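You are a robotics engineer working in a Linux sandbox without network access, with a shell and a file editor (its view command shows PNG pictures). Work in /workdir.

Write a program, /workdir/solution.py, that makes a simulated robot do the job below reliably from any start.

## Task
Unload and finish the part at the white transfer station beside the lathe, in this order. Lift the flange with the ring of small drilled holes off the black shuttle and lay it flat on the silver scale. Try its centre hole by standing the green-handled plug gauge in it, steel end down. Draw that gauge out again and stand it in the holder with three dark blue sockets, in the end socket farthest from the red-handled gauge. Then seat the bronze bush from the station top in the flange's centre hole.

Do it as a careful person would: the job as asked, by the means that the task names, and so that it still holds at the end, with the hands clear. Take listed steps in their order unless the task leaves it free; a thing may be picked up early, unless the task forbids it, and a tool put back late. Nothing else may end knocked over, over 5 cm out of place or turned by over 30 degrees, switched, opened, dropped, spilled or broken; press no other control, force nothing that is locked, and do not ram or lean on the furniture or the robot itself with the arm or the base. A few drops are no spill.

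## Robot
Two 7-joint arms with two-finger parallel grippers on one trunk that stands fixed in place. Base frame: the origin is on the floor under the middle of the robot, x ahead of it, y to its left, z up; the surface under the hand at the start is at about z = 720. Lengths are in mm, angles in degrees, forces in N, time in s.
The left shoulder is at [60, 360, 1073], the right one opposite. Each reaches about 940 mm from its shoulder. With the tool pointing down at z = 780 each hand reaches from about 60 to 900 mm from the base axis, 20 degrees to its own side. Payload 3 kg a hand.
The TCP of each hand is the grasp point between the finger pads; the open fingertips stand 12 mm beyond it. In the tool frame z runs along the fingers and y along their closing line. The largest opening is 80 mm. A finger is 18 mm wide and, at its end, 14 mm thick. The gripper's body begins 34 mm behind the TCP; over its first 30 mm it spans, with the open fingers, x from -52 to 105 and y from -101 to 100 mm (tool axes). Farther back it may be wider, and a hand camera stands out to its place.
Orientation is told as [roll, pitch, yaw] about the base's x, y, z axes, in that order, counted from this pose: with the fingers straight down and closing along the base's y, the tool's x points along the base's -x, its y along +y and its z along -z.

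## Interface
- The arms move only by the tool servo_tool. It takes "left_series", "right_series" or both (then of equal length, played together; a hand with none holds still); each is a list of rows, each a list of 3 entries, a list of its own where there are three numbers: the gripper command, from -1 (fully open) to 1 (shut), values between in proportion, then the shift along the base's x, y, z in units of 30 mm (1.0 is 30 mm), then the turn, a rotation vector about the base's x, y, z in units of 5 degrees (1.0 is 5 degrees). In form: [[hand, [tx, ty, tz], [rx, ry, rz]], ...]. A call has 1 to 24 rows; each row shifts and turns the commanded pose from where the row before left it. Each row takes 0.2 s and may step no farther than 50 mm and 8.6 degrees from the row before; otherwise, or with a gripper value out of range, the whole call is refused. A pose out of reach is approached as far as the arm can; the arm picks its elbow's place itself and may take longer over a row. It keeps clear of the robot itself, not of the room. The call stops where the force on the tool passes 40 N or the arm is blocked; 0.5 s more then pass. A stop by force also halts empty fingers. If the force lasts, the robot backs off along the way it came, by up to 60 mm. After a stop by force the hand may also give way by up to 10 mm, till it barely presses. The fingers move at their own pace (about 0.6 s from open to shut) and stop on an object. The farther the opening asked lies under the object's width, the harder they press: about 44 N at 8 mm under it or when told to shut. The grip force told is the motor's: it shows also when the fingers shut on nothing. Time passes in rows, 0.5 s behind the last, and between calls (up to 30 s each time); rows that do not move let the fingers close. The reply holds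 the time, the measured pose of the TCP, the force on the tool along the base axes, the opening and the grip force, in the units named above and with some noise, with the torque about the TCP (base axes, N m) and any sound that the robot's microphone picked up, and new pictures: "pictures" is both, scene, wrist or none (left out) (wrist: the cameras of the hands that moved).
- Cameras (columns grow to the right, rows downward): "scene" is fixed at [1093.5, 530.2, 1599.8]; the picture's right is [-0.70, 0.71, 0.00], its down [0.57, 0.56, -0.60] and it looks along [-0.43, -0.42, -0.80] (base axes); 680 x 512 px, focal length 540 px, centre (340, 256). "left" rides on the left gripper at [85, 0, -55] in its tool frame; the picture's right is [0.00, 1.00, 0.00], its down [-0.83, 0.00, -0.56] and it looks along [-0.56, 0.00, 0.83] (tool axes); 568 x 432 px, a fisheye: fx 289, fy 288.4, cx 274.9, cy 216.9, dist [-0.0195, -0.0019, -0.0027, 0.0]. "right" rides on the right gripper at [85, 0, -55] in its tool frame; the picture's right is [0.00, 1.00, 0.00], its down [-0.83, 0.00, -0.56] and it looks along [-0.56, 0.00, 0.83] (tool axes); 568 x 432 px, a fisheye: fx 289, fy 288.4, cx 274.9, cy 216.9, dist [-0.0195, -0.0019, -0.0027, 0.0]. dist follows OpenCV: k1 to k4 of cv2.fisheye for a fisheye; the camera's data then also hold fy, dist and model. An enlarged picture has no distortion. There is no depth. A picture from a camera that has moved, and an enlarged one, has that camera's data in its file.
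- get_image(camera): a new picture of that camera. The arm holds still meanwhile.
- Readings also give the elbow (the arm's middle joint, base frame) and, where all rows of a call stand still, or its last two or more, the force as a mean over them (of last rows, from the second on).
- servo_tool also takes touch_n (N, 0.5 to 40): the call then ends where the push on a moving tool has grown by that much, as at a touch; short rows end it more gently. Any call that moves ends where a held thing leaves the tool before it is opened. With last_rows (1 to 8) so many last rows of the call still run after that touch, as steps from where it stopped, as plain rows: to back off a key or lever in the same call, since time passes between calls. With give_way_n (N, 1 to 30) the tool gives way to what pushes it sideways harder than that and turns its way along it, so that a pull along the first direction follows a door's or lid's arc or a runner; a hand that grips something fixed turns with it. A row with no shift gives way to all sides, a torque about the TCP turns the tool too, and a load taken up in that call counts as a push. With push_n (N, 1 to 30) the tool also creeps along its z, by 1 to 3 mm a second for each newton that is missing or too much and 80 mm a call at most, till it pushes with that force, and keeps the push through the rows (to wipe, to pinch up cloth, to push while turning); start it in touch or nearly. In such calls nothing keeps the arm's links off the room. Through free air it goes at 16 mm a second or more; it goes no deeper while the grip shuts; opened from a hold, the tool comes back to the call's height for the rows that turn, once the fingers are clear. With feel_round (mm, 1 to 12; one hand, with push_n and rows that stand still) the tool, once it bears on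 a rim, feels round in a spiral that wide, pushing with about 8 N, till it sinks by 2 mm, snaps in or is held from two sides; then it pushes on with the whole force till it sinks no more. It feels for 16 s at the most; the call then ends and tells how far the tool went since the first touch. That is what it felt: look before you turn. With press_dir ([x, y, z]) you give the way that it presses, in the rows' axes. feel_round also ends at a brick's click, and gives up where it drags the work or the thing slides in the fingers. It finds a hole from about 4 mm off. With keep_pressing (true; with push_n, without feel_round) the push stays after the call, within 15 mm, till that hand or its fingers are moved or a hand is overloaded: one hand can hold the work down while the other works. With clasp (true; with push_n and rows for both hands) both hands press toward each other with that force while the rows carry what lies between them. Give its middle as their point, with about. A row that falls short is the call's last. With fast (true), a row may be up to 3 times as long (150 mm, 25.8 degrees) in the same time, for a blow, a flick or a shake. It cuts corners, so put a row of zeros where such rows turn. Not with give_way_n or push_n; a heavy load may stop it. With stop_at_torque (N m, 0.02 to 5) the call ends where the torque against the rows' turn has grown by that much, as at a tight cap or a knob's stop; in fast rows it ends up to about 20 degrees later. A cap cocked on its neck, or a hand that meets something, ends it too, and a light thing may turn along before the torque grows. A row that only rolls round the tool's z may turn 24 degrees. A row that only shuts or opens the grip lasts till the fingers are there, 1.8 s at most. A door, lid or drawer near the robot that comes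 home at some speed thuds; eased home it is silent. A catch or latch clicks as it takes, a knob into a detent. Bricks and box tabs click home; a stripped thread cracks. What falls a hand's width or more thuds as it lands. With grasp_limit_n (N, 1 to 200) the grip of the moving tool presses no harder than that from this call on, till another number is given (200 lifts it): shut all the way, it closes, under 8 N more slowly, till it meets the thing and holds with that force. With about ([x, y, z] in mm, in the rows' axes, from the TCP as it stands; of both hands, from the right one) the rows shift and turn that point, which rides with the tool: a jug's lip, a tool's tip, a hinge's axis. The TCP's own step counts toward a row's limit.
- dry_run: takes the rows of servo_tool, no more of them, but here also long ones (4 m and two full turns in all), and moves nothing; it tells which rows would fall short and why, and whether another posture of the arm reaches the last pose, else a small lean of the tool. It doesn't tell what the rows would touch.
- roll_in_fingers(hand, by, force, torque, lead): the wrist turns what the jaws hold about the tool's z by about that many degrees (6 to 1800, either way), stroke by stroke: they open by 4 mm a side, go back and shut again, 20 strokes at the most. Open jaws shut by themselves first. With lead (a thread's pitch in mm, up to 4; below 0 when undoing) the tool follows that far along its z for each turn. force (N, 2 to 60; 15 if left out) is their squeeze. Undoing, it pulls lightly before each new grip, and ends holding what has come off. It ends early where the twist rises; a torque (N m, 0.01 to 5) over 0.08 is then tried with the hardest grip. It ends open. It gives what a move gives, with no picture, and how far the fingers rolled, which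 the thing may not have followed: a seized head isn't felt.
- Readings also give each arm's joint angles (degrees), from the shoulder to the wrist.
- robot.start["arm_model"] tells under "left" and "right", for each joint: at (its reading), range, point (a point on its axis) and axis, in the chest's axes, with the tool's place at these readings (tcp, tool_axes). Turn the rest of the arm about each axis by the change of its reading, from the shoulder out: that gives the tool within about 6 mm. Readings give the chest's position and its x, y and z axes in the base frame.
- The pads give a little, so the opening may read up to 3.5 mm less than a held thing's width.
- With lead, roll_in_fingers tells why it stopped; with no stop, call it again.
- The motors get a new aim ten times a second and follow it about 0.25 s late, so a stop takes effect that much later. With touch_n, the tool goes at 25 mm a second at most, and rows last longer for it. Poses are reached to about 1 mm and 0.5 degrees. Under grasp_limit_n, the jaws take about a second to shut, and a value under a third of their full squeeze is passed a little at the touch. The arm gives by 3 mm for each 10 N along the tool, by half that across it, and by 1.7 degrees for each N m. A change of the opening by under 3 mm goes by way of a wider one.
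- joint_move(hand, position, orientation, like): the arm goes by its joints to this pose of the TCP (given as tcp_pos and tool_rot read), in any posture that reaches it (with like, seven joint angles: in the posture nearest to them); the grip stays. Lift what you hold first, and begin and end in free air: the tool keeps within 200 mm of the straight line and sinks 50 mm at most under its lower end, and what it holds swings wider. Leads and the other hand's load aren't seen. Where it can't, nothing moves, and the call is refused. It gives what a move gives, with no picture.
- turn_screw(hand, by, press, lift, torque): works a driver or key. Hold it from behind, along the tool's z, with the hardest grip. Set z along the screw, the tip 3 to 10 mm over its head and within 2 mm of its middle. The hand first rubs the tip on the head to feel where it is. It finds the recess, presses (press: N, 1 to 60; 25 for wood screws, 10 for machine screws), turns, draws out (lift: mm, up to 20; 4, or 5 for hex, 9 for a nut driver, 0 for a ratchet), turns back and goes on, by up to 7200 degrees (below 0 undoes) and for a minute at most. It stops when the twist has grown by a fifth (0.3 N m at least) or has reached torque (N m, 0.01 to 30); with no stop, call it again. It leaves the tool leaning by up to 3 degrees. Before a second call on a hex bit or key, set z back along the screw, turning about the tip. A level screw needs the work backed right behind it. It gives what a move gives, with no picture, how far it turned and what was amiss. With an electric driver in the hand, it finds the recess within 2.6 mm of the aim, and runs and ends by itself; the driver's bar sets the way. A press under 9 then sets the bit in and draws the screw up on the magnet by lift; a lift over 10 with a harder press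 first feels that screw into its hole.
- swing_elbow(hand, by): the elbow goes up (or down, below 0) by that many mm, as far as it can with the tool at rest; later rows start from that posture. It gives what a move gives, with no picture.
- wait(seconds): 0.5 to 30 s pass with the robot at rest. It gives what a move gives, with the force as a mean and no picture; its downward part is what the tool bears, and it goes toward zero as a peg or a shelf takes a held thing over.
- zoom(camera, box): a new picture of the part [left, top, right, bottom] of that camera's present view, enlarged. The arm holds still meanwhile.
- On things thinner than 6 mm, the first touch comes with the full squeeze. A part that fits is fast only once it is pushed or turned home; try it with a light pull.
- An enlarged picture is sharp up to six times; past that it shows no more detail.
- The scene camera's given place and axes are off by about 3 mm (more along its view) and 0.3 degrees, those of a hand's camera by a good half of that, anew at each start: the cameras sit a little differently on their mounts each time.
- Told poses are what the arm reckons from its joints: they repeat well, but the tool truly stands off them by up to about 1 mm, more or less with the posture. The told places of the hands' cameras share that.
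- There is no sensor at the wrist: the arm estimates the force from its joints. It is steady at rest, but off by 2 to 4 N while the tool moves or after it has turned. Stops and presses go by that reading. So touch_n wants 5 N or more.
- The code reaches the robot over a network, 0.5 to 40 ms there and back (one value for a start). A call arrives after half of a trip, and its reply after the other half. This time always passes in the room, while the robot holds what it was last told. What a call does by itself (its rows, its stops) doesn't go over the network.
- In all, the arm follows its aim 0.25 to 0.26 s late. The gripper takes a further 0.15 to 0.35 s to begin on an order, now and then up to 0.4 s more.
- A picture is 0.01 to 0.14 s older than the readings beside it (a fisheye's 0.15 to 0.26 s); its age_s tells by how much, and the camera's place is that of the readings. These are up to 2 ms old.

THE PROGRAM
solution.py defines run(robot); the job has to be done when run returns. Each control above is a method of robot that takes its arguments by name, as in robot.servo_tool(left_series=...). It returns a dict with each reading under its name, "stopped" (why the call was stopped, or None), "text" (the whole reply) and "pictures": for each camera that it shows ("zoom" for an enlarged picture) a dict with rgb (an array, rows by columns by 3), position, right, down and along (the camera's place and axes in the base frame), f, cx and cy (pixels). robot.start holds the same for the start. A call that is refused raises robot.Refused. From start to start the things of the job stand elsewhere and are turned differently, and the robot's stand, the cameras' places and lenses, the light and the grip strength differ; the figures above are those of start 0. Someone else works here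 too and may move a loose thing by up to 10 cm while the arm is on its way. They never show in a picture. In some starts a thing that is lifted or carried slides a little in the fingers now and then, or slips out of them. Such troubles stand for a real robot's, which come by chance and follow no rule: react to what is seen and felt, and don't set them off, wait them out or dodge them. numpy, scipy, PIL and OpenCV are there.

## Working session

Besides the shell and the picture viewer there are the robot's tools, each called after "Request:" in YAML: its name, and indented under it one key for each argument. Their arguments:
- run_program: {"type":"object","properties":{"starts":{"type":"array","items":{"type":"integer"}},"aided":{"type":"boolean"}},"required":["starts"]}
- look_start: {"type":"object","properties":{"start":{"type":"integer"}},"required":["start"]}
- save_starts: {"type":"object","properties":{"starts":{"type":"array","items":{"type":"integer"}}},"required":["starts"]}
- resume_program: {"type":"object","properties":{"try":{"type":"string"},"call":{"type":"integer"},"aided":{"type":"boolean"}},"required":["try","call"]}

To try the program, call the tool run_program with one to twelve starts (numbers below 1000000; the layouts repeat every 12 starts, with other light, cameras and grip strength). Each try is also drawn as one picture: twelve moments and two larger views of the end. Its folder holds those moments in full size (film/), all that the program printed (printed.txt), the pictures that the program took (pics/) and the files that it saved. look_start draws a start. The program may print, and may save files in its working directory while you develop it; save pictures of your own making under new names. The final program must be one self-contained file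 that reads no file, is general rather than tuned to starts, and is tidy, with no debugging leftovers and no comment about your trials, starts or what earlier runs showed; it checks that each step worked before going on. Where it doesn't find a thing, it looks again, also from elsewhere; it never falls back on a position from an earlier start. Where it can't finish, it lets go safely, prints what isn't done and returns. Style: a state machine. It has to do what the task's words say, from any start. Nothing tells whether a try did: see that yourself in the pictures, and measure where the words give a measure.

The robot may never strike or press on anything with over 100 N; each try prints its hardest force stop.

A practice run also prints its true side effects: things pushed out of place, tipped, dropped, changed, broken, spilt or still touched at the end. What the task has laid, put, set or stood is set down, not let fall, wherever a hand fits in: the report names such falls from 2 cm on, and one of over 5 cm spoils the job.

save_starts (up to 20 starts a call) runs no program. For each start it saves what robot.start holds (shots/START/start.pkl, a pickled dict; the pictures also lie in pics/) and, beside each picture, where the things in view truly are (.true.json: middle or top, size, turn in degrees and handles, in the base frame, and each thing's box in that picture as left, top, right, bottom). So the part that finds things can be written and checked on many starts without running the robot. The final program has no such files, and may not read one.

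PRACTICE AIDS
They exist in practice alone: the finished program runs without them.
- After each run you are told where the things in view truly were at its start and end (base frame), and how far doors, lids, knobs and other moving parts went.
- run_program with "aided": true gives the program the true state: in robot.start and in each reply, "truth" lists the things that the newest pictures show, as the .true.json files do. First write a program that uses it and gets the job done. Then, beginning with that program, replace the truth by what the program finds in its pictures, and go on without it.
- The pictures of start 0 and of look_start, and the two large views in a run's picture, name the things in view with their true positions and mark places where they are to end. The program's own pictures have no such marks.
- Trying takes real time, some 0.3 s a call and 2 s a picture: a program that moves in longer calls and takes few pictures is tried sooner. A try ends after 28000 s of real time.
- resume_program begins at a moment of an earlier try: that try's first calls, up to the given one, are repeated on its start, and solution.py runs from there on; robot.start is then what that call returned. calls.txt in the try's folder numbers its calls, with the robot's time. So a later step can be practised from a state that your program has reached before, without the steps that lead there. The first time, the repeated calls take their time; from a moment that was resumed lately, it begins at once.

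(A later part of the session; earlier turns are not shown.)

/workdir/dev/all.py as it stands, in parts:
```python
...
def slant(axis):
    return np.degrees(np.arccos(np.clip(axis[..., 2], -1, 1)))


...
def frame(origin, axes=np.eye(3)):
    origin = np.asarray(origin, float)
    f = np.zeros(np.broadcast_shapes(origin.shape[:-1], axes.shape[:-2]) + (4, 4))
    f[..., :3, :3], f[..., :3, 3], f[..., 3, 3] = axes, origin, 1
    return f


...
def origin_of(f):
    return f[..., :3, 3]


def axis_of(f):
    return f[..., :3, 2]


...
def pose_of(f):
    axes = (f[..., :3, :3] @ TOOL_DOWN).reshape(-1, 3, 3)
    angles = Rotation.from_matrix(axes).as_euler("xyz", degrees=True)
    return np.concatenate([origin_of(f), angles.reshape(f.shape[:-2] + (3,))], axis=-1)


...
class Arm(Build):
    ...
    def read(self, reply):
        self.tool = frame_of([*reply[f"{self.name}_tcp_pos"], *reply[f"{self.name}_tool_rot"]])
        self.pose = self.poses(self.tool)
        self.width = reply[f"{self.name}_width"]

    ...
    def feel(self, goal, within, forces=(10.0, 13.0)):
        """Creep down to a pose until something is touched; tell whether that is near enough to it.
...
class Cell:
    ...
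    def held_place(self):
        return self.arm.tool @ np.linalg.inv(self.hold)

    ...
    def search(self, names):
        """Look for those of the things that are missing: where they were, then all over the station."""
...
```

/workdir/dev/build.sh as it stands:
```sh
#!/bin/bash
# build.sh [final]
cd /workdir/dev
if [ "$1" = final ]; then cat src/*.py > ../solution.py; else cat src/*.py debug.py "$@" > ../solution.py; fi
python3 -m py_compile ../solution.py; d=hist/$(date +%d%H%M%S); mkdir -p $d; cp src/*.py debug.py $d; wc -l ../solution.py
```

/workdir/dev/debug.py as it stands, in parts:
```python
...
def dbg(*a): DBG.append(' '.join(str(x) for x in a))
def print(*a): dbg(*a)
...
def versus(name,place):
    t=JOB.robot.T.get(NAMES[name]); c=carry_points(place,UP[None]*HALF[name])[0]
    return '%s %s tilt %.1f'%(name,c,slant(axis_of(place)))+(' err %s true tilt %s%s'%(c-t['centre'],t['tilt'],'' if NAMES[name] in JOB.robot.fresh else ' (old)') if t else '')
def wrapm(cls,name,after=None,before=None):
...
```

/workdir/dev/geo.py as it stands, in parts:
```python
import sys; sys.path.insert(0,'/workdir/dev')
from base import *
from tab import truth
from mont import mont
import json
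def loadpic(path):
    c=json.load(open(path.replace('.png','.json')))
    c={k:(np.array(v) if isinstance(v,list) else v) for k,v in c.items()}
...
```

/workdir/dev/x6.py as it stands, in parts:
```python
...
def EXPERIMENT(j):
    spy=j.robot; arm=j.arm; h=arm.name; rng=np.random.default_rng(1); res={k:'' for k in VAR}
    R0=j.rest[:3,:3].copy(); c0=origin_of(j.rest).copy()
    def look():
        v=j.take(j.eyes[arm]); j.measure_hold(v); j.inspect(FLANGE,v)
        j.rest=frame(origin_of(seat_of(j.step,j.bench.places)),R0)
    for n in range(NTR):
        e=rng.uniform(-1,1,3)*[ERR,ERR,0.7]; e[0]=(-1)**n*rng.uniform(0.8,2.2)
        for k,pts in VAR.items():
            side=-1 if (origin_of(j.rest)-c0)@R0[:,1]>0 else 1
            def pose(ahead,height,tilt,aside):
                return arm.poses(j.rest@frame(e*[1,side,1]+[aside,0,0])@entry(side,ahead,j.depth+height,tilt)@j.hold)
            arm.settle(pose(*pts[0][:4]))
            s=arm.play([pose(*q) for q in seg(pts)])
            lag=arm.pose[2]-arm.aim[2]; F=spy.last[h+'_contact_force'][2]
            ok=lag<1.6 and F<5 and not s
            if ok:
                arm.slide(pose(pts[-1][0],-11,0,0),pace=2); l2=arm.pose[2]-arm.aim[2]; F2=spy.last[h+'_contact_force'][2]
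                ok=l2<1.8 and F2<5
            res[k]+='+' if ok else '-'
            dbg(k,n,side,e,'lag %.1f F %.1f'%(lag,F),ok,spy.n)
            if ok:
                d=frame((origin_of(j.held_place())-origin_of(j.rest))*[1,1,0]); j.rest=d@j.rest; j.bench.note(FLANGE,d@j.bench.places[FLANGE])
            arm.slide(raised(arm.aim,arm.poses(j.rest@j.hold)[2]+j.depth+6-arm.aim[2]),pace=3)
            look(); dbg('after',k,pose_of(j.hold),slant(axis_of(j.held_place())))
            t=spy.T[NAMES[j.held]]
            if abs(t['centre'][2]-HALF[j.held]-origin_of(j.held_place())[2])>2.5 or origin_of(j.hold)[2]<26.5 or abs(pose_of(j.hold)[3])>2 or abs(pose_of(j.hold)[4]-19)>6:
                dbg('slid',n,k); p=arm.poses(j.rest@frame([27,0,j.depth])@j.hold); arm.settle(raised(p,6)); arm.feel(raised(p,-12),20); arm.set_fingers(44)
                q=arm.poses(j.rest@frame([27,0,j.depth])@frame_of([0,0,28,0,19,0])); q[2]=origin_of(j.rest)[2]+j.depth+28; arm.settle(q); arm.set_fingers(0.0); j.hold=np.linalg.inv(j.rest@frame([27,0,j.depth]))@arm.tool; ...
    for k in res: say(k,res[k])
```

```bash
cd /workdir/dev && python3 - <<'E'
s=open('x6.py').read()
a=s.index('VAR={'); b=s.index('NTR=')
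s=s[:a]+'''def var(t,b,d0,b1,d,f1,f2,back,d2=None):
    d2=d2 or d
    return [(-b,3,t,0,0),(-b,-d0,t,0,4),(-b,-d0,t,0,1),(-b1,-d,t,0,3),(f1,-d,t,0,6),(f1,-d,t,0,1),(f2,-d2,0,0,14),(f2-back,-d2,0,0,1)]
VAR={
 'I':var(17,5,4.5,3,6,2.5,5,0.7),
 'J':var(13,4.5,4,2.5,5.5,2.5,5,0.7),
 'K':var(20,5.5,5,3.5,6,2.5,5,0.7),
 'L':var(17,5,5,3,5,2.5,5,0.7),
}
'''+s[b:]
s=s.replace("for k,pts in VAR.items():","for k in rng.permutation(list(VAR)):\n            pts=VAR[k]")
s=s.replace("if abs(t['centre']","if not ok or abs(t['centre']")
s=s.replace("pose(pts[-1][0],-11,0,0)","pose(pts[-1][0],-10.5,0,0)").replace("dbg(k,n,side,e,'lag %.1f F %.1f'%(lag,F),ok,spy.n)","dbg('TRIAL',k,n,side,*e.round(1),'%.1f'%lag,'%.1f'%(arm.pose[2]-arm.aim[2]),ok,spy.n)")
s=s.replace("frame([27,0,j.depth])","frame([27*(-1)**n,0,j.depth])")
open('x6.py','w').write(s)
open('x6show.py','w').write('''import sys
R={}
for l in open(f'/workdir/runs/{sys.argv[1]}/dbg.txt'):
    if l.startswith('TRIAL'):
        _,k,n,side,ex,ey,ez,lag,l2,ok,c=l.split(); R.setdefault((int(n),ex,ey,ez),{})[k]='%s%s%s %s/%s'%(k,'+' if ok=='True' else '-','<>'[side=='1'],lag,l2) if ok!='True' else k+'+'+'<>'[side=='1']
for key,v in R.items(): print(*key[1:],' '.join(v[k] for k in sorted(v)))
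''')
E
bash build.sh resume.py x6.py
```

```text
2148 ../solution.py
```

Request:
resume_program:
  try: "020_start55"
  call: 159
  aided: true

```text
start 55: the program ran to its end; ended at 1518 s after 875 calls; force stops 0; side effects: bush is still touched; picture: runs/027_start55/film.png
truly, at the start (base frame, mm): drilled flange middle [771.0, 346.0, 798.0], turned -45.0 degrees; parts scale middle [928.0, 151.0, 729.0], turned 129.0 degrees; green plug gauge middle [324.0, 58.0, 777.0], turned -6.0 degrees; drilled flange bore top [774.0, 343.0, 783.0], turned 11.0 degrees; left gauge socket top [468.0, -29.0, 728.0], turned -45.0 degrees; bronze bush middle [395.0, 19.0, 734.0], turned -76.0 degrees; red plug gauge middle [551.0, -112.0, 785.0], turned -45.0 degrees; gauge holder middle [509.0, -70.0, 736.0], turned -45.0 degrees; shuttle middle [770.0, 347.0, 757.0], slid to 0.0 (shut 0.0, open 340.0); socket middle [296.0, 115.0, 734.0], turned -45.0 degrees
truly, at the end (base frame, mm): drilled flange middle [854.0, 162.0, 754.0], turned 94.0 degrees; parts scale middle [928.0, 151.0, 729.0], turned 129.0 degrees; green plug gauge middle [467.0, -28.0, 785.0], turned -95.0 degrees; drilled flange bore top [854.0, 162.0, 738.0], turned 149.0 degrees; left gauge socket top [468.0, -29.0, 728.0], turned -45.0 degrees; bronze bush middle [880.0, 155.0, 784.0], turned -123.0 degrees; parts scale tare button middle [960.0, 248.0, 739.0], slid to -0.0 (shut 0.0, open 2.0); shuttle middle [770.0, 347.0, 757.0], slid to 0.0 (shut 0.0, open 340.0); red plug gauge middle [551.0, -112.0, 785.0], turned -45.0 degrees; gauge holder middle [509.0, -70.0, 736.0], turned -45.0 degrees
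truly, parts that move: shuttle slides from 0 (shut) to 340 (open) mm: 0 at the start, 0 to 0 on the way, 0 at the end; parts scale tare button slides from 0 (shut) to 2 (open) mm: -0 at the start, -0 to -0 on the way, -0 at the end
I -+----++-++++-
J +-----+-++-+--
K -+----+++-++--
L +----+++++++--
cpu 128 {} []
```

```bash
cd /workdir/dev && python3 x6show.py 027_start55
```

```text
2.1 1.6 -0.5 I-< 5.2/5.2 J+> K-< 2.9/2.9 L+>
-0.8 -0.3 0.1 I+< J-< 4.0/4.0 K+> L-> 3.9/3.9
1.2 -0.6 0.4 I-< 4.7/4.7 J-< 4.8/4.8 K-< 5.2/5.2 L-< 4.3/4.3
-1.9 -1.1 -0.3 I-> 4.7/4.7 J-< 4.5/4.5 K-< 4.9/4.9 L-> 3.8/3.8
1.8 1.7 0.6 I-> 4.9/4.9 J-> 4.6/4.6 K-> 5.0/5.0 L-> 4.1/4.1
-1.0 1.7 0.0 I-< 4.4/4.4 J-> 2.7/2.7 K-> 4.2/4.2 L+<
0.9 0.4 0.6 I+< J+< K+> L+<
-1.6 0.5 0.5 I+< J-> -0.1/2.0 K+< L+>
1.9 0.9 -0.5 I-< -0.8/2.5 J+> K+> L+<
-0.9 1.1 -0.4 I+> J+< K-< -0.3/2.5 L+>
0.8 -0.1 -0.3 I+> J-< 0.2/3.1 K+> L+<
-1.1 1.2 -0.3 I+< J+> K+< L+>
2.1 -1.3 -0.0 I+> J-< -0.3/2.6 K-< 4.7/4.7 L-> 0.5/2.2
-2.1 -1.7 0.2 I-> -0.1/1.9 J-> 4.2/4.2 K-< 2.8/2.8 L-< 0.4/4.8
```

```bash
cd /workdir/dev && python3 - <<'E'
s=open('x6.py').read()
a=s.index('def var('); b=s.index('NTR=')
s=s[:a]+'''def star(n,a,d,t,amp,rows=2):
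    out=[]
    for k,(a_,d_,t_,r) in enumerate(zip(*(np.linspace(*x,n) for x in (a,d,t,amp)))):
        out.append((a_-r*np.cos(np.radians(150*k)),-d_,t_,r*np.sin(np.radians(150*k)),rows))
    return out
VAR={
 'C':[(-5,3,17,0,0),(-5,-3.5,17,0,4),(-5,-3.5,17,0,1),(2.5,-4.5,17,0,8),(2.5,-4.5,17,0,2),(4,-6,11,0,7),(5.5,-6,0,0,10),(4.7,-6,0,0,1)],
 'M':[(0,3,0,0,0),(0,0,0,0,2)]+star(12,(0,0),(0.7,2.5),(0,0),(2.5,2))+star(12,(0,0),(2.5,6),(0,0),(2,1))+[(0,-6,0,0,2)],
 'N':[(-5,3,15,0,0),(-5,-3.3,15,0,4),(-5,-3.3,15,0,1),(2.5,-3.5,15,0,8),(4.5,-2.2,0,0,12)]+star(14,(4,4),(2.2,6),(0,0),(2,1))+[(4,-6,0,0,2)],
 'O':[(-4,3,13,0,0),(-4,-2.5,13,0,4)]+star(10,(-4,0),(2.5,4.5),(13,13),(2,2.5))+star(16,(0,0),(4.5,4.5),(13,0),(2.5,1.2))+star(4,(0,0),(4.5,6),(0,0),(1.2,1))+[(0,-6,0,0,2)],
}
'''+s[b:]
open('x6.py','w').write(s)
E
bash build.sh resume.py x6.py
```

```text
2150 ../solution.py
```

Request:
resume_program:
  try: "020_start55"
  call: 159
  aided: true

```text
start 55: the program ran to its end; ended at 846 s after 367 calls; force stops 0; side effects: none; picture: runs/028_start55/film.png
truly, at the start (base frame, mm): drilled flange middle [771.0, 346.0, 798.0], turned -45.0 degrees; parts scale middle [928.0, 151.0, 729.0], turned 129.0 degrees; green plug gauge middle [324.0, 58.0, 777.0], turned -6.0 degrees; drilled flange bore top [774.0, 343.0, 783.0], turned 11.0 degrees; left gauge socket top [468.0, -29.0, 728.0], turned -45.0 degrees; bronze bush middle [395.0, 19.0, 734.0], turned -76.0 degrees; red plug gauge middle [551.0, -112.0, 785.0], turned -45.0 degrees; gauge holder middle [509.0, -70.0, 736.0], turned -45.0 degrees; shuttle middle [770.0, 347.0, 757.0], slid to 0.0 (shut 0.0, open 340.0); socket middle [296.0, 115.0, 734.0], turned -45.0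 degrees
truly, at the end (base frame, mm): drilled flange middle [874.0, 160.0, 754.0], turned 95.0 degrees; parts scale middle [928.0, 151.0, 729.0], turned 129.0 degrees; green plug gauge middle [467.0, -28.0, 785.0], turned -95.0 degrees; drilled flange bore top [874.0, 160.0, 738.0], turned 150.0 degrees; left gauge socket top [468.0, -29.0, 728.0], turned -45.0 degrees; bronze bush middle [872.0, 162.0, 772.0], turned -128.0 degrees; parts scale tare button middle [961.0, 248.0, 739.0], slid to -0.0 (shut 0.0, open 2.0); shuttle middle [770.0, 347.0, 757.0], slid to 0.0 (shut 0.0, open 340.0); red plug gauge middle [551.0, -112.0, 785.0], turned -45.0 degrees
truly, parts that move: shuttle slides from 0 (shut) to 340 (open) mm: 0 at the start, 0 to 0 on the way, 0 at the end; parts scale tare button slides from 0 (shut) to 2 (open) mm: -0 at the start, -0 to -0 on the way, -0 at the end
Traceback (most recent call last):
  File "solution.py", line 2094, in run
    if EXPERIMENT: EXPERIMENT(JOB)
                   ~~~~~~~~~~^^^^^
  File "solution.py", line 2149, in EXPERIMENT
    q=arm.poses(j.rest@frame([27*(-1)**n,0,j.depth])@frame_of([0,0,28,0,19,0])); q[2]=origin_of(j.rest)[2]+j.depth+28; arm.settle(q); arm.set_fingers(0.0); j.hold=np.linalg.inv(j.rest@frame([27*(-1)**n,0,j.depth]))@arm.tool; arm.slide(raised(q,6)); look()
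                                                                                                                                                                                                                                                         ~~~~^^
  File "solution.py", line 2124, in look
    v=j.take(j.eyes[arm]); j.measure_hold(v); j.inspect(FLANGE,v)
                           ~~~~~~~~~~~~~~^^^
  File "solution.py", line 2032, in g
    t=time.process_time(); r=f(self,*a,**k)
                             ~^^^^^^^^^^^^^
  File "solution.py", line 1568, in measure_hold
    self.went(self.arm.play([self.arm.aim]))
    ~~~~~~~~~^^^^^^^^^^^^^^^^^^^^^^^^^^^^^^^
  File "solution.py", line 1506, in went
    self.check_grip()
    ~~~~~~~~~~~~~~~^^
  File "solution.py", line 1492, in check_grip
    raise Setback(f"the {thing} is not in the fingers")
<run_path>.Setback: the bush is not in the fingers

cpu 58 {} []
```

```bash
cd /workdir/dev && python3 x6show.py 028_start55
```

```text
2.1 1.6 -0.5 C+> M-< 4.1/4.1 N+< O-> 4.5/4.5
-0.8 -0.3 0.1 C+> M+< N+< O-< 2.5/2.5
1.2 -0.6 0.4 C+< M+< N+< O-< 5.0/5.0
-1.9 -1.1 -0.3 C+> M-< 5.3/5.3 N-< 4.5/4.5 O-< 3.7/3.7
1.8 1.7 0.6 C-< 4.5/4.5 M-< 2.6/2.6 N-< 4.9/4.9 O-< 3.8/3.8
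-1.0 1.7 0.0 N-< 5.5/5.5
```

```bash
cd /workdir/dev && python3 - <<'E'
s=open('x6.py').read()
a=s.index('def star('); b=s.index('NTR=')
s=s[:a]+'''def var(t,b,d,d2,f=2.5):
    return [(-b,3,t,0,0),(-b,-d,t,0,4),(-b,-d,t,0,1),(f,-d,t,0,6),(f,-d,t,0,1),(f+1.5,-d2,11,0,8),(f+3,-d2,0,0,10),(f+2.2,-d2,0,0,1)]
VAR={
 'C':[(-5,3,17,0,0),(-5,-3.5,17,0,4),(-5,-3.5,17,0,1),(2.5,-4.5,17,0,8),(2.5,-4.5,17,0,2),(4,-6,11,0,7),(5.5,-6,0,0,10),(4.7,-6,0,0,1)],
 'P':var(20,3.5,4.3,6),
 'Q':var(16,3,4.0,5.5),
 'R':var(13,2.5,3.8,5.5),
}
'''+s[b:]
s=s.replace("27*(-1)**n","33*(-1)**n").replace("rng.uniform(0.8,2.2)","rng.uniform(0.5,1.8)").replace("ERR=1.8","ERR=1.3").replace("NTR=14","NTR=16")
s=s.replace("ok=l2<1.8 and F2<5","ok=l2<1.8 and F2<5\n                if not ok: arm.feel(pose(pts[-1][0],-12,0,0),1.5,(9,)); ok=arm.pose[2]<pose(0,-10,0,0)[2]; dbg('second',ok)")
s=s.replace("dbg('after',k,pose_of(j.hold),slant(axis_of(j.held_place())))","dbg('after',k,pose_of(j.hold),slant(axis_of(j.held_place()))); res[k]+='?'*(ok and (slant(axis_of(j.held_place()))>4 or origin_of(j.hold)[2]<26))")
open('x6.py','w').write(s)
E
bash build.sh resume.py x6.py
```

```text
2148 ../solution.py
```

Request:
resume_program:
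  try: "020_start55"
  call: 159
  aided: true

```text
start 55: the program ran to its end; ended at 272 s after 7 calls; force stops 0; side effects: bush is still touched; picture: runs/029_start55/film.png
truly, at the start (base frame, mm): drilled flange middle [771.0, 346.0, 798.0], turned -45.0 degrees; parts scale middle [928.0, 151.0, 729.0], turned 129.0 degrees; green plug gauge middle [324.0, 58.0, 777.0], turned -6.0 degrees; drilled flange bore top [774.0, 343.0, 783.0], turned 11.0 degrees; left gauge socket top [468.0, -29.0, 728.0], turned -45.0 degrees; bronze bush middle [395.0, 19.0, 734.0], turned -76.0 degrees; red plug gauge middle [551.0, -112.0, 785.0], turned -45.0 degrees; gauge holder middle [509.0, -70.0, 736.0], turned -45.0 degrees; shuttle middle [770.0, 347.0, 757.0], slid to 0.0 (shut 0.0, open 340.0); socket middle [296.0, 115.0, 734.0], turned -45.0 degrees
truly, at the end (base frame, mm): drilled flange middle [875.0, 155.0, 754.0], turned 94.0 degrees; parts scale middle [928.0, 151.0, 729.0], turned 129.0 degrees; green plug gauge middle [467.0, -28.0, 785.0], turned -95.0 degrees; drilled flange bore top [875.0, 155.0, 738.0], turned 149.0 degrees; left gauge socket top [468.0, -29.0, 728.0], turned -45.0 degrees; bronze bush middle [875.0, 156.0, 785.0], turned -117.0 degrees; parts scale tare button middle [961.0, 248.0, 739.0], slid to -0.0 (shut 0.0, open 2.0); shuttle middle [770.0, 347.0, 757.0], slid to 0.0 (shut 0.0, open 340.0); red plug gauge middle [551.0, -112.0, 785.0], turned -45.0 degrees; gauge holder middle [509.0, -70.0, 736.0], turned -45.0 degrees
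truly, parts that move: shuttle slides from 0 (shut) to 340 (open) mm: 0 at the start, 0 to 0 on the way, 0 at the end; parts scale tare button slides from 0 (shut) to 2 (open) mm: -0 at the start, -0 to -0 on the way, -0 at the end
Traceback (most recent call last):
  File "solution.py", line 2094, in run
    if EXPERIMENT: EXPERIMENT(JOB)
                   ~~~~~~~~~~^^^^^
  File "solution.py", line 2143, in EXPERIMENT
    look(); dbg('after',k,pose_of(j.hold),slant(axis_of(j.held_place()))); res[k]+='?'*(ok and (slant(axis_of(j.held_place()))>4 or origin_of(j.hold)[2]<26))
                                                                                   ~~~^^~~~~~~~~~~~~~~~~~~~~~~~~~~~~~~~~~~~~~~~~~~~~~~~~~~~~~~~~~~~~~~~~~~~~~
TypeError: can't multiply sequence by non-int of type 'numpy.bool'

cpu 1 {} []
```

```bash
cd /workdir/dev && python3 x6show.py 029_start55; grep -c second ../runs/029_start55/dbg.txt
cat > relerr.py <<'E'
import sys,re,numpy as np
for run in sys.argv[1:]:
    h=None; D={}
    for l in open(f'/workdir/runs/{run}/dbg.txt'):
        m=re.search(r'(hold|inspect) #\d+.*?(bush|gauge|flange) \[([^\]]*)\] tilt (\S+) err \[([^\]]*)\]',l)
        if not m: continue
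        e=np.array(m[5].split(),float); p=np.array(m[3].split(),float)
        if m[1]=='hold': h=(m[2],e,p)
        elif m[2]=='flange' and h and h[0]!='flange':
            if h[2][2]<(790 if h[0]=='bush' else 832) and np.hypot(*(h[2]-p)[:2])<5: D.setdefault(h[0],[]).append(np.r_[h[1]-e,e[2],float(m[4])])
            h=None
    np.set_printoptions(precision=1,suppress=True)
    print(run,*[f'{k} n{len(v)} mean {np.mean(v,0)}'+(f' sd {np.std(v,0)}' if len(v)>3 else '') for k,v in D.items()])
E
python3 relerr.py 029_start55 027_start55 $(cd ../runs; ls -d 019* 020*)
```

```text
1.7 1.2 -0.5 R-> 4.2/4.2
0
029_start55 bush n1 mean [-1.3  0.1 -0.6  0.   0. ]
027_start55 bush n49 mean [ 0.8  0.1 -0.7  0.   0. ] sd [3.2 0.5 0.8 0.  0. ]
019_start11 gauge n1 mean [ 0.2 -1.   1.3  0.   0. ] bush n1 mean [ 0.9 -0.2  0.6  0.   0. ]
019_start30 gauge n1 mean [0.4 0.2 1.  0.  0. ] bush n1 mean [-1.5 -0.2 -0.5  0.   0. ]
019_start42 gauge n1 mean [-0.6  0.6  0.3  0.   0. ] bush n1 mean [-0.8 -0.9  0.1  0.   0. ]
019_start44 gauge n1 mean [ 0.6 -0.6  0.3  0.   0. ] bush n1 mean [ 1.6 -0.9 -0.4  0.   0. ]
020_start48 gauge n1 mean [-0.5 -0.3 -0.8  0.   0. ] bush n1 mean [-1.1  0.2 -0.3  0.   0. ]
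020_start49 gauge n1 mean [ 0.4  0.1 -0.6  0.   0. ] bush n1 mean [ 0.6 -1.2  0.   0.   0. ]
020_start50 gauge n2 mean [-0.5  0.1 -2.   1.8  4.4] bush n1 mean [ 0.2  1.1 -0.1  0.   0. ]
020_start51
020_start52 gauge n1 mean [ 2.2  0.3 -0.5  0.   0. ] bush n1 mean [ 0.8 -1.  -0.3  0.   0. ]
020_start53 gauge n1 mean [-1.   0.1  0.2  0.   0. ] bush n3 mean [ 0.   0.4 -0.4  0.   0. ]
020_start55 gauge n1 mean [ 0.9 -0.3 -0.4  0.8  4.1] bush n4 mean [-0.4  0.7 -2.6  0.   0. ] sd [0.6 1.1 3.3 0.  0. ]
020_start57 gauge n1 mean [0.2 0.3 1.2 0.  0. ] bush n1 mean [-1.2  1.6 -0.7  0.   0. ]
020_start58 gauge n1 mean [ 0.  -0.6  0.8  0.   0. ] bush n1 mean [ 0.4 -1.3  0.2  0.   0. ]
020_start59 gauge n1 mean [ 0.2 -0.5 -0.4  0.   0. ]
```

```bash
cd /workdir/dev && sed -i "s/'?'\*(ok and/'?'*bool(ok and/" x6.py && cat > relerr.py <<'E'
import sys,re,numpy as np
np.set_printoptions(precision=2,suppress=True)
D={}
for run in sys.argv[1:]:
    h=None
    for l in open(f'/workdir/runs/{run}/dbg.txt'):
        m=re.search(r'^== .* at \[([^\]]*)\]',l)
        if m: yaw=np.radians(float(m[1].split()[5]))
        m=re.search(r'(hold|inspect) #(\d+).*?(bush|gauge|flange) \[([^\]]*)\] tilt (\S+) err \[([^\]]*)\]',l)
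        if not m: continue
        e=np.array(m[6].split(),float); p=np.array(m[4].split(),float)
        c,s=np.cos(yaw),np.sin(yaw); e=np.array([c*e[0]+s*e[1],-s*e[0]+c*e[1],e[2]])
        if m[1]=='hold': h=(m[3],e,p)
        elif m[3]=='flange' and h and h[0]!='flange':
            if h[2][2]<(790 if h[0]=='bush' else 832) and np.hypot(*(h[2]-p)[:2])<5 and abs(h[1][2])<3: D.setdefault(h[0],[]).append(np.r_[h[1]-e,h[1],e])
            h=None
for k,v in D.items(): print(k,len(v),'\n mean',np.mean(v,0),'\n sd',np.std(v,0),'\n',np.sort(np.array(v)[:,0]).round(1))
E
python3 relerr.py $(cd ../runs; ls -d 015* 016* 017* 019* 020*); bash build.sh resume.py x6.py
```

```text
gauge 32 
 mean [0.17 0.09 0.14 0.23 0.25 0.37 0.06 0.17 0.23] 
 sd [0.99 0.43 1.06 1.49 0.84 0.83 1.51 0.9  0.54] 
 [-3.  -2.5 -0.9 -0.6 -0.5 -0.4 -0.4 -0.3 -0.2 -0.1  0.   0.   0.1  0.1
  0.1  0.4  0.4  0.4  0.4  0.4  0.5  0.5  0.7  0.7  0.8  0.9  0.9  1.
  1.2  1.2  1.4  2.2]
bush 31 
 mean [ 0.68  0.1  -0.44  0.72  0.05 -0.32  0.04 -0.04  0.12] 
 sd [0.67 0.6  0.6  0.99 0.85 0.6  1.31 0.94 0.33] 
 [-1.3 -0.5 -0.1  0.   0.1  0.2  0.2  0.4  0.4  0.5  0.5  0.5  0.5  0.5
  0.5  0.6  0.6  0.8  0.9  0.9  0.9  1.   1.1  1.2  1.2  1.3  1.3  1.4
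  1.8  1.8  1.8]
2148 ../solution.py
```

Request:
resume_program:
  try: "020_start55"
  call: 159
  aided: true

```text
start 55: the program ran to its end; ended at 990 s after 527 calls; force stops 0; side effects: none; picture: runs/030_start55/film.png
truly, at the start (base frame, mm): drilled flange middle [771.0, 346.0, 798.0], turned -45.0 degrees; parts scale middle [928.0, 151.0, 729.0], turned 129.0 degrees; green plug gauge middle [324.0, 58.0, 777.0], turned -6.0 degrees; drilled flange bore top [774.0, 343.0, 783.0], turned 11.0 degrees; left gauge socket top [468.0, -29.0, 728.0], turned -45.0 degrees; bronze bush middle [395.0, 19.0, 734.0], turned -76.0 degrees; red plug gauge middle [551.0, -112.0, 785.0], turned -45.0 degrees; gauge holder middle [509.0, -70.0, 736.0], turned -45.0 degrees; shuttle middle [770.0, 347.0, 757.0], slid to 0.0 (shut 0.0, open 340.0); socket middle [296.0, 115.0, 734.0], turned -45.0 degrees
truly, at the end (base frame, mm): drilled flange middle [874.0, 162.0, 754.0], turned 96.0 degrees; parts scale middle [928.0, 151.0, 729.0], turned 129.0 degrees; green plug gauge middle [467.0, -28.0, 785.0], turned -95.0 degrees; drilled flange bore top [874.0, 162.0, 738.0], turned 151.0 degrees; left gauge socket top [468.0, -29.0, 728.0], turned -45.0 degrees; bronze bush middle [873.0, 164.0, 773.0], turned -144.0 degrees; parts scale tare button middle [961.0, 248.0, 739.0], slid to -0.0 (shut 0.0, open 2.0); shuttle middle [770.0, 347.0, 757.0], slid to 0.0 (shut 0.0, open 340.0); red plug gauge middle [551.0, -112.0, 785.0], turned -45.0 degrees
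truly, parts that move: shuttle slides from 0 (shut) to 340 (open) mm: 0 at the start, 0 to 0 on the way, 0 at the end; parts scale tare button slides from 0 (shut) to 2 (open) mm: -0 at the start, -0 to -0 on the way, -0 at the end
Traceback (most recent call last):
  File "solution.py", line 2094, in run
    if EXPERIMENT: EXPERIMENT(JOB)
                   ~~~~~~~~~~^^^^^
  File "solution.py", line 2147, in EXPERIMENT
    q=arm.poses(j.rest@frame([33*(-1)**n,0,j.depth])@frame_of([0,0,28,0,19,0])); q[2]=origin_of(j.rest)[2]+j.depth+28; arm.settle(q); arm.set_fingers(0.0); j.hold=np.linalg.inv(j.rest@frame([33*(-1)**n,0,j.depth]))@arm.tool; arm.slide(raised(q,6)); look()
                                                                                                                                                                                                                                                         ~~~~^^
  File "solution.py", line 2121, in look
    v=j.take(j.eyes[arm]); j.measure_hold(v); j.inspect(FLANGE,v)
                           ~~~~~~~~~~~~~~^^^
  File "solution.py", line 2032, in g
    t=time.process_time(); r=f(self,*a,**k)
                             ~^^^^^^^^^^^^^
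  File "solution.py", line 1568, in measure_hold
    self.went(self.arm.play([self.arm.aim]))
    ~~~~~~~~~^^^^^^^^^^^^^^^^^^^^^^^^^^^^^^^
  File "solution.py", line 1506, in went
    self.check_grip()
    ~~~~~~~~~~~~~~~^^
  File "solution.py", line 1492, in check_grip
    raise Setback(f"the {thing} is not in the fingers")
<run_path>.Setback: the bush is not in the fingers

cpu 100 {} []
```

```bash
cd /workdir/dev && python3 x6show.py 030_start55; grep -c second ../runs/030_start55/dbg.txt
```

```text
1.7 1.2 -0.5 C+> P+< Q+< R-> 3.5/3.5
-0.5 -0.2 0.1 C+< P+> Q+> R+<
0.9 -0.4 0.4 C+< P+> Q+> R+<
-1.5 -0.8 -0.3 C+< P-< 5.3/5.3 Q-> 0.1/-0.1 R-< 5.6/5.6
1.4 1.2 0.6 C-< 3.7/3.7 P-< 3.8/3.8 Q-< 3.7/3.7 R-< 4.6/4.6
-0.7 1.2 0.0 C-< 5.6/5.6 P-> 5.8/5.8 Q-< 3.5/3.5 R-> 4.0/4.0
0.6 0.3 0.6 C-> 5.0/5.0 P-> 4.6/4.6 Q-> 3.8/3.8 R-> 4.0/4.0
-1.3 0.4 0.5 R-> 4.0/4.0
2
```

```bash
cd /workdir/dev && grep "^TRIAL\|hold #\|inspect\|^slid" ../runs/030_start55/dbg.txt | sed 's/  */ /g; s/\[ /[/g; s/true tilt/tt/; s/bush \[[^]]*\]//; s/flange \[[^]]*\]//' | awk '/TRIAL [A-Z] 3/{f=1} f' | sed 's/ \[0\.[0-9]*, 0\.[0-9]*, .*, \(0\.[0-9]*\)\]$/ \1/' | tr '\n' ' ' | sed 's/TRIAL/\n/g' | cut -c1-330 | head -20
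```

```text
 C 3 -1 -1.5 -0.8 -0.3 1.2 0.7 True 295  hold #299 [0.1 -1.7 28.1 -0.6 17.2 -0.1]  tilt 0.1 err [-2.2 -1.2 -0.4] tt 2 [0.94, 0.98]  inspect #299  tilt 0.0 err [-1.7 -1.2 0. ] tt 0 0.75 
 Q 3 1 -1.5 -0.8 -0.3 0.1 -0.1 False 307  hold #311 [0.3 -1.4 27.8 -0.8 19.1 -0.1]  tilt 1.9 err [-2.1 -0.8 -1.1] tt 2 [0.7, 0.96]  inspect #311  tilt 0.0 err [-0.9 -0.8 0. ] tt 0 0.71 slid 3 Q  hold #326 [9.5 -1.6 27.5 -0.4 19. -0.3]  tilt 0.1 err [6.9 -2.5 -0.5] tt 0 0.45  inspect #326  tilt 0.0 err [-0.7 -0.5 0. ] tt 0 0.73 
 R 3 -1 -1.5 -0.8 -0.3 5.6 5.6 False 331  hold #337 [9.5 -1.6 27.5 -0.4 19. -0.3]  tilt 0.2 err [6.7 -2.4 -0.2] tt 1 0.42  inspect #337  tilt 0.0 err [-1.1 -0.7 0. ] tt 0 0.72 slid 3 R  hold #352 [8.9 -1.5 27.5 -0.6 19.1 -0.4]  tilt 0.0 err [7.2 -2.5 -0.2] tt 0 0.43  inspect #352  tilt 0.0 err [-0.6 -0.8 0. ] tt 0 0.66 
 P 3 -1 -1.5 -0.8 -0.3 5.3 5.3 False 357  hold #363 [8.9 -1.5 27.5 -0.6 19.1 -0.4]  tilt 0.2 err [7.4 -2. -0.7] tt 1 0.35  inspect #363  tilt 0.0 err [-1.6 -1.5 0. ] tt 0 0.78 slid 3 P  hold #377 [8.2 -1.6 26.5 -0.3 19.4 0.1]  tilt 0.0 err [6.5 -2.3 -0.6] tt 0 0.4  inspect #377  tilt 0.0 err [-1.2 -1.7 0. ] tt 0 0.76 
 R 4 -1 1.4 1.2 0.6 4.6 4.6 False 382  hold #388 [8.2 -1.6 26.5 -0.3 19.4 0.1]  tilt 0.1 err [6.3 -2.8 -1. ] tt 1 0.43  inspect #388  tilt 0.0 err [-1.4 -1.3 0. ] tt 0 0.72 slid 4 R  hold #400 [-0.4 -0.4 28.3 -0.3 18.8 0. ]  tilt 0.1 err [7.2 -1.5 -3.4] tt 15 0.5  inspect #400  tilt 0.0 err [-1.9 -1.3 0. ] tt 0 0.74 
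 P 4 -1 1.4 1.2 0.6 3.8 3.8 False 403  hold #409 [-0.4 -0.4 28.3 -0.3 18.8 0. ]  tilt 0.2 err [7.3 -1.9 -3.5] tt 14 0.51  inspect #409  tilt 0.0 err [-1.7 -1.4 0. ] tt 0 0.73 slid 4 P  hold #423 [0.1 -0.1 28.1 -0.3 19.1 -0.1]  tilt 0.1 err [7.7 -0.8 -4.1] tt 14 0.49  inspect #423  tilt 0.0 err [-1.7 -1.4 0. ] tt 0 0.83 
 C 4 -1 1.4 1.2 0.6 3.7 3.7 False 426  hold #432 [0.1 -0.1 28.1 -0.3 19.1 -0.1]  tilt 0.3 err [7.6 -0.6 -4. ] tt 14 0.5  inspect #432  tilt 0.0 err [-1.3 -0.8 0. ] tt 0 0.8 slid 4 C  hold #445 [0.3 -0.1 27.9 -0.1 18.7 0.1]  tilt 0.0 err [7.6 -1.4 -3.3] tt 14 0.5  inspect #445  tilt 0.0 err [-2. -1. 0.] tt 0 0.71 
 Q 4 -1 1.4 1.2 0.6 3.7 3.7 False 448  hold #454 [0.3 -0.1 27.9 -0.1 18.7 0.1]  tilt 0.5 err [7.1 -1. -3.3] tt 14 0.5  inspect #454  tilt 0.0 err [-1.5 -0.9 0. ] tt 0 0.72 slid 4 Q  hold #466 [0.4 -0.1 28.1 0.1 18.8 -0.2]  tilt 0.1 err [6.9 -1.2 -3.5] tt 14 0.53  inspect #466  tilt 0.0 err [-2. -0.9 0. ] tt 0 0.71 
 Q 5 -1 -0.7 1.2 0.0 3.5 3.5 False 471  hold #477 [0.4 -0.1 28.1 0.1 18.8 -0.2]  tilt 0.3 err [7.4 -1.5 -3. ] tt 13 0.54  inspect #477  tilt 0.0 err [-2.6 -1.8 0. ] tt 0 0.78 slid 5 Q  hold #492 [7.5 -0.9 28.2 0.2 19.1 0.1]  tilt 0.0 err [15.1 -3.1 -0.6] tt 0 0.43  inspect #492  tilt 0.0 err [-1.3 -1.3 0. ] tt 0 0.73 
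 R 5 1 -0.7 1.2 0.0 4.0 4.0 False 497  hold #503 [7.5 -0.9 28.2 0.2 19.1 0.1]  tilt 0.2 err [15.6 -3.1 -1.9] tt 0 0.43  inspect #503  tilt 0.0 err [-1.5 -1.5 0. ] tt 0 0.7 slid 5 R  hold #518 [7.8 -0.6 32.2 0. 19.1 -0.2]  tilt 0.0 err [16.9 -3.7 0.1] tt 0 0.42  inspect #518  tilt 0.0 err [-1.8 -2.2 0. ] tt 0 0.82 
 C 5 -1 -0.7 1.2 0.0 5.6 5.6 False 523  hold #529 [7.8 -0.6 32.2 0. 19.1 -0.2]  tilt 0.6 err [17.4 -3.9 -0.6] tt 0 0.38  inspect #529  tilt 0.0 err [-1.7 -1.4 0. ] tt 0 0.73 slid 5 C  hold #544 [8.3 -0.8 30.3 0. 19. -0.1]  tilt 0.0 err [16.5 -3.8 0.2] tt 0 0.41  inspect #544  tilt 0.0 err [-1.1 -1.3 0. ] tt 0 0.71 
 P 5 1 -0.7 1.2 0.0 5.8 5.8 False 549  hold #555 [8.3 -0.8 30.3 0. 19. -0.1]  tilt 0.3 err [17.5 -3.8 -0.8] tt 1 0.42  inspect #555  tilt 0.0 err [-1.4 -1.6 0. ] tt 0 0.72 slid 5 P  hold #570 [8.4 -0.8 29.6 0. 19. -0.3]  tilt 0.1 err [16.8 -3.4 0.4] tt 0 0.4  inspect #570  tilt 0.0 err [-1.2 -1.4 0. ] tt 0 0.75 
 C 6 1 0.6 0.3 0.6 5.0 5.0 False 575  hold #581 [8.4 -0.8 29.6 0. 19. -0.3]  tilt 0.1 err [17.2 -3.1 -0.6] tt 1 0.42  inspect #581  tilt 0.0 err [-1.4 -1.5 0. ] tt 0 0.68 slid 6 C  hold #595 [-0. -0.3 28.6 -0.4 19.2 0. ]  tilt 0.0 err [14.1 -3.2 -5.1] tt 23 0.53  inspect #595  tilt 0.0 err [-1.8 -1.3 0. ] tt 0 0.74 
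 R 6 1 0.6 0.3 0.6 4.0 4.0 False 600  hold #606 [-0. -0.3 28.6 -0.4 19.2 0. ]  tilt 0.3 err [13.9 -3.2 -5.4] tt 22 0.55  inspect #606  tilt 0.0 err [-1.7 -1.7 0. ] tt 0 0.74 slid 6 R  hold #619 [0.4 -0.3 27.7 -0.3 19.1 -0.1]  tilt 0.0 err [13.4 -2. -5.2] tt 25 0.54  inspect #619  tilt 0.0 err [-1.6 -1.2 0. ] tt 0 0.8 
 Q 6 1 0.6 0.3 0.6 3.8 3.8 False 623  hold #629 [0.4 -0.3 27.7 -0.3 19.1 -0.1]  tilt 0.1 err [14.1 -1.8 -5.7] tt 25 0.54  inspect #629  tilt 0.0 err [-1.5 -1.5 0. ] tt 0 0.74 slid 6 Q  hold #642 [-0.1 0. 28.8 0. 18.7 0. ]  tilt 0.0 err [13.5 -2.7 -5.3] tt 26 0.55  inspect #642  tilt 0.0 err [-1.8 -1.4 0. ] tt 0 0.74 
 P 6 1 0.6 0.3 0.6 4.6 4.6 False 645  hold #651 [-0.1 0. 28.8 0. 18.7 0. ]  tilt 0.3 err [13.5 -1.7 -5.3] tt 26 0.57  inspect #651  tilt 0.0 err [-1.6 -1.6 0. ] tt 0 0.73 slid 6 P  hold #665 [-0.6 -0.5 28.2 0. 19.1 0.3]  tilt 0.0 err [13.7 -2.1 -5.4] tt 25 0.58  inspect #665  tilt 0.0 err [-1.7 -1.4 0. ] tt 0 0.71 
 R 7 1 -1.3 0.4 0.5 4.0 4.0 False 668  hold #674 [-0.6 -0.5 28.2 0. 19.1 0.3]  tilt 0.1 err [13.8 -1.9 -4.5] tt 25 0.56  inspect #674  tilt 0.0 err [-1.5 -1.4 0. ] tt 0 0.74 slid 7 R  v=j.take(j.eyes[arm]); j.measure_hold(v); j.inspect(FLANGE,v) 
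```

```bash
cd /workdir/dev && sed -n '1,22p;196,283p' src/40_bench.py; grep -n "^def \|^class \|    def " src/20_vision.py | tr '\n' ' '; sed -n '/^def fit_shape/,/^def best_fit/p' src/20_vision.py
```

```text
# ---------------------------------------------------------------- finding things

# Freedoms: how far a thing may be off its place, along and about its own axes.
STANDING, LYING, LOOSE = (8, 8, 0, 0, 0, 8), (0, 8, 8, 20, 0, 0), (8, 8, 8, 8, 8, 8)
SETTLED, PINCHED = (3, 3, 0, 0, 0, 8), (3, 2, 3, 1, 4, 8)
KEEP_SCORE, FIND_SCORE, SURE_SCORE, CLOSE_SCORE = 0.42, 0.58, 0.72, 0.86
QUARTERS = np.arange(0, 360, 90)


def outline_points(name, place):
    return carry_points(place, MODELS[name].shape.outline(np.array([1e3, 0, 1e3]))[:, :3])


def bounds(name, place):
    """The middle and radius of a sphere round a thing's outline."""
    points = outline_points(name, place)
    middle = (points.min(axis=0) + points.max(axis=0)) / 2
    return middle, np.linalg.norm(points - middle, axis=1).max()


def middle_of(name, place):
    return bounds(name, place)[0]
        guesses = [place for place in upright if name == GAUGE and origin_of(place)[2] < STATION_TOP + 1]
        patches = [points for points in self.patches(view, name, PLUG_RADIUS)
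                   if 12 < np.ptp(points, axis=0).max() < (135 if name == GAUGE else 70)]
        for points in patches[:3]:
            middle = points.mean(axis=0)
            if name == GAUGE:
                yaw = bearing(np.linalg.eigh(np.cov(points.T))[1][:, -1])
                guesses += [tipped(middle - UP * 3.5, (PLUG_TOP + GAUGE_TOP) / 2, yaw + flip, GAUGE_LIE)
                            for flip in (0, 180)]
            else:
                guesses += [tipped(middle + UP * 1.5, BUSH_TOP / 2, yaw, BUSH_LIE) for yaw in range(0, 360, 30)]
                guesses += [tipped(middle, BUSH_TOP / 2, 0, tilt) for tilt in (0, 180)]
        guesses = [place for guess in guesses if self.over_station(origin_of(guess))
                   for place in self.landings(view, name, guess)]
        if name == BUSH and FLANGE in self.places:
            mouth = origin_of(self.places[FLANGE]) + UP * BORE_MOUTH
            guesses += [tipped(mouth + UP * 6, 8, yaw, tilt) for yaw in range(0, 360, 40) for tilt in (20, 42)]
        return guesses

    def plausible(self, view, name, place):
        """Whether a thing could be there: over the station, inside nothing else, and in sight."""
        hull = carry_points(place, MODELS[name].hull)
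        solids = self.fixed(STATION_SOLIDS)
        in_hole = any(apart(origin_of(hole), origin_of(place)) < 9 for hole in self.holes())
        if name in CARRIED and not (in_hole and slant(axis_of(place)) < 60):
            solids += self.fixed(STATION_FLOORS) + self.things(name, *self.missing)
        gaps = np.min([solid.distance(hull + 8 * UP) for solid in solids], axis=0)
        return (self.over_station(hull.mean(axis=0)) and np.mean(gaps < -2) < 0.06
                and self.exposure(view, name, place) > (0.25 if name == SCALE else 0.45))

    def best_of(self, view, name, guesses):
        fits = [self.measure([view], name, guess, 18 if name == FLANGE else 7)
                for guess in guesses if self.plausible(view, name, guess)]
        fits = [self.measure([view], name, fit.frame, 4) for fit in fits if fit.score > FIND_SCORE / 2]
        return best_fit(fit for fit in fits if fit.score > FIND_SCORE and self.plausible(view, name, fit.frame))

    def discover(self, view, name):
        """Look for a thing anywhere on the station, first as it should stand, then as it may have fallen."""
        upright = self.upright_guesses(view, name)
        fit = self.best_of(view, name, upright)
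        if name in CARRIED and fit.score < CLOSE_SCORE:
            fit = unless_outdone(fit, self.best_of(view, name, self.fallen_guesses(view, name, upright)), 0.1)
        return fit

    def track(self, views, name, place, reach=8, freedom=None):
        """Fit a thing where it should be; a hexagonal handle is tried at several turns."""
        turns = (0, 20, -20) if name == GAUGE else (0,)
        fit = best_fit(self.measure(views, name, place @ spin(angle), reach, freedom) for angle in turns)
        return best_fit([fit, *(self.measure(views, name, guess, 2, freedom) for guess in (fit.frame, place))])

    def examine(self, view, name, place):
        """Fit a thing in a close view; where that goes poorly, try it aside, tilted, nearer and farther."""
        fit = self.track([view], name, place, 5)
        if fit.score > CLOSE_SCORE or name not in CARRIED:
            return fit
        beside = best_fit(self.track([view], name, aside @ place, 5) for aside in frame(4 * heading(QUARTERS)))
        fit = unless_outdone(fit, beside, 0.05)
        sight = unit(middle_of(name, fit.frame) - view.eye)
        loose = best_fit(self.track([view], name, frame(sight * shift) @ fit.frame, 5, LOOSE)
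                         for shift in ((0,) if name == FLANGE else (0, -10, 10, -22, 22)))
        return unless_outdone(fit, loose, 0.2 if name == FLANGE else 0.1)

    def has_moved(self, view, name, place):
        """Whether a view that shows a thing at this place contradicts its known place."""
        known = self.places[name]
        middles = np.array([middle_of(name, known), middle_of(name, place)])
        return (np.linalg.norm(np.diff(view.pixels(middles), axis=0)) > 4 + 3 / view.grain(middles[0])
                or (axis_of(known) @ axis_of(place) < 0.9 and view.grain(middles[0]) < 1.3))

    def review(self, view, names):
        """Bring the things' places up to date with a view."""
        for name in names:
            lost = name in self.missing
            fit = NO_FIT
            if name in self.places and self.exposure(view, name, self.places[name]) > (0.4 if lost else 0.6):
                fit = self.track([view], name, self.places[name])
            elif not lost:
                continue
            if fit.score < SURE_SCORE:
                fit = unless_outdone(fit, self.discover(view, name), 0.05 if lost else 0.15)
            grain = view.grain(origin_of(fit.frame))
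            if fit.score > (FIND_SCORE if lost else KEEP_SCORE):
                if lost or grain < self.grains[name] or self.has_moved(view, name, fit.frame):
                    self.note(name, fit.frame, grain)
            elif grain < 1.5:
                self.missing.add(name)


3:def colour_cast(picture): 10:class View: 13:    def __init__(self, picture, eye, cast=1.0, blockers=()): 26:    def toward(self, point, radius, solids): 34:    def pixels(self, points): 43:    def rays(self, pixels): 52:    def at_height(self, pixels, z): 56:    def grain(self, point): 60:    def frames(self, points): 67:    def sees(self, points, solids=()): 73:    def sample(self, pixels, image=None): 79:class Paint(namedtuple("Paint", "hue spread saturation")): 80:    def shows(self, hsv): 89:def ring(radius, z, shade=0, count=48, x=0.0, y=0.0): 94:def edge(a, b, shade=0, count=10): 100:def polygon(corners, shade=0, count=10): 104:def facing(outline, eye): 109:def flanks(radius, zs, eye, count=8): 121:def best_fit(fits): 125:def unless_outdone(fit, rival, margin): 129:def match_edges(view, shape, place, reach): 162:def nudged(place, change): 166:def fit_shape(views, shape, guess, freedom, reach): 176:    def misses_at(trial): 204:def edge_maps(image, valid, count=24): 215:def sweep(view, shape, plane, xs, ys, yaws, cell, count): 247:def blobs(view, paint): def fit_shape(views, shape, guess, freedom, reach):
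    """Lay a shape's outline on the edges in the views.

    freedom tells how far the shape may be off the guess, along and about its own axes.
    The score is the share of the visible outline that lies on an edge.
    """
    freedom = np.asarray(freedom, float)
    free = np.flatnonzero(freedom)
    change = np.zeros(6)

    def misses_at(trial):
        place = nudged(guess, trial)
        return np.concatenate([dot(m.view.pixels(carry_points(place, m.points)) - m.pixels, m.normals)
                               for m in matches])

    for share in (1.0, 0.7, 0.45, 0.25, 0.12, 0.0):
        matches = [match_edges(view, shape, nudged(guess, change), max(reach * share, 0.8))
                   for view in views]
        matches = [m for m in matches if m]
        if not matches:
            return Fit(guess, 0.0)
        weights = np.concatenate([m.weights for m in matches])
        misses = misses_at(change)
        slopes = np.stack([(misses_at(change + 0.01 * np.eye(6)[k]) - misses) / 0.01 for k in free], 1)
        for _ in range(4):
            spread = max(0.5, 1.2 * np.median(np.abs(misses[weights >= np.median(weights)])))
            trust = weights / (1 + (misses / spread) ** 2) ** 2 / spread ** 2
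            prior = freedom[free] ** -2.0
            step = -np.linalg.solve(slopes.T @ (slopes * trust[:, None]) + np.diag(prior),
                                    slopes.T @ (trust * misses) + prior * change[free])
            change[free] += step
            misses = misses + slopes @ step
    place = nudged(guess, change)
    slack = np.concatenate([np.full(len(m.points), max(1.1, shape.slack / m.view.grain(origin_of(place))))
                            for m in matches])
    return Fit(place, float(np.mean(weights * (np.abs(misses) < slack))))


def edge_maps(image, valid, count=24):
    """How clearly the image brightens in each of count directions, then the same for either sense."""
    slope = np.dstack([cv2.Sobel(image, -1, 1, 0), cv2.Sobel(image, -1, 0, 1)])
    strength = np.linalg.norm(slope, axis=-1)
    clarity = valid * strength / (strength + 3 * np.median(strength[valid]) + 1.0)
    agreement = unit(slope) @ heading(np.arange(count) * 360.0 / count)[:, :2].T.astype(np.float32)
    maps = cv2.dilate(clarity[..., None] * (10 * agreement - 9).clip(0), np.ones((3, 3)))
    maps = np.moveaxis(maps, -1, 0)
    return np.ascontiguousarray([maps, np.maximum(maps, np.roll(maps, count // 2, axis=0))])


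def sweep(view, shape, plane, xs, ys, yaws, cell, count):
    """The likeliest places for a shape that stands level within a rectangle of a plane."""
    outline = shape.outline(UP * 1e4)
    top = np.median(outline[:, 2])
    outline = outline[np.abs(outline[:, 2] - top) < 2 * cell]
    rim = int(np.hypot(outline[:, 0], outline[:, 1]).max() / cell) + 2
    along, across = (np.arange(low - rim * cell, high + rim * cell, cell) for low, high in (xs, ys))
    grid = np.stack(np.broadcast_arrays(along, across[:, None], top), axis=-1)
    points = carry_points(plane, grid.reshape(-1, 3))
    valid = view.frames(points).reshape(grid.shape[:2])
    if not valid.any():
        return []
    image = view.sample(view.pixels(points.reshape(grid.shape))) @ shape.channels[:, 0].astype(np.float32)
    maps = edge_maps(cv2.GaussianBlur(image, (0, 0), 0.7), valid)
    grid = grid[rim:-rim, rim:-rim] * [1, 1, 0]
    windows = np.lib.stride_tricks.sliding_window_view(maps, grid.shape[:2], axis=(2, 3))
    either = (outline[:, 6] == 0).astype(int)
    brighter = bearing(outline[:, 3:6]) + np.where(outline[:, 6] < 0, -90, 90)
    votes = []
    for yaw in yaws:
        cells = np.rint(carry_points(spin(yaw), outline[:, :3]) / cell).astype(int) + rim
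        ways = np.rint((brighter + yaw) / 360 * maps.shape[1]).astype(int) % maps.shape[1]
        votes.append(sum(windows[index] for index in zip(either, ways, cells[:, 1], cells[:, 0])))
    best, best_yaw = np.max(votes, axis=0), np.argmax(votes, axis=0)
    places = []
    while len(places) < count and best.max() > 0.15 * len(outline):
        peak = np.unravel_index(best.argmax(), best.shape)
        places.append(plane @ frame(grid[peak]) @ spin(yaws[best_yaw[peak]]))
        best[apart(grid, grid[peak]) < 5 * cell] = 0
    return places


def blobs(view, paint):
    """The pixels of each patch of this paint, the largest first."""
    mask = cv2.morphologyEx(paint.shows(view.hsv), cv2.MORPH_OPEN, np.ones((3, 3)))
    _, labels, stats, _ = cv2.connectedComponentsWithStats(mask)
    areas = stats[1:, cv2.CC_STAT_AREA]
    return [np.argwhere(labels == k + 1)[:, ::-1] for k in np.argsort(-areas)[:25] if areas[k] > 25]
```

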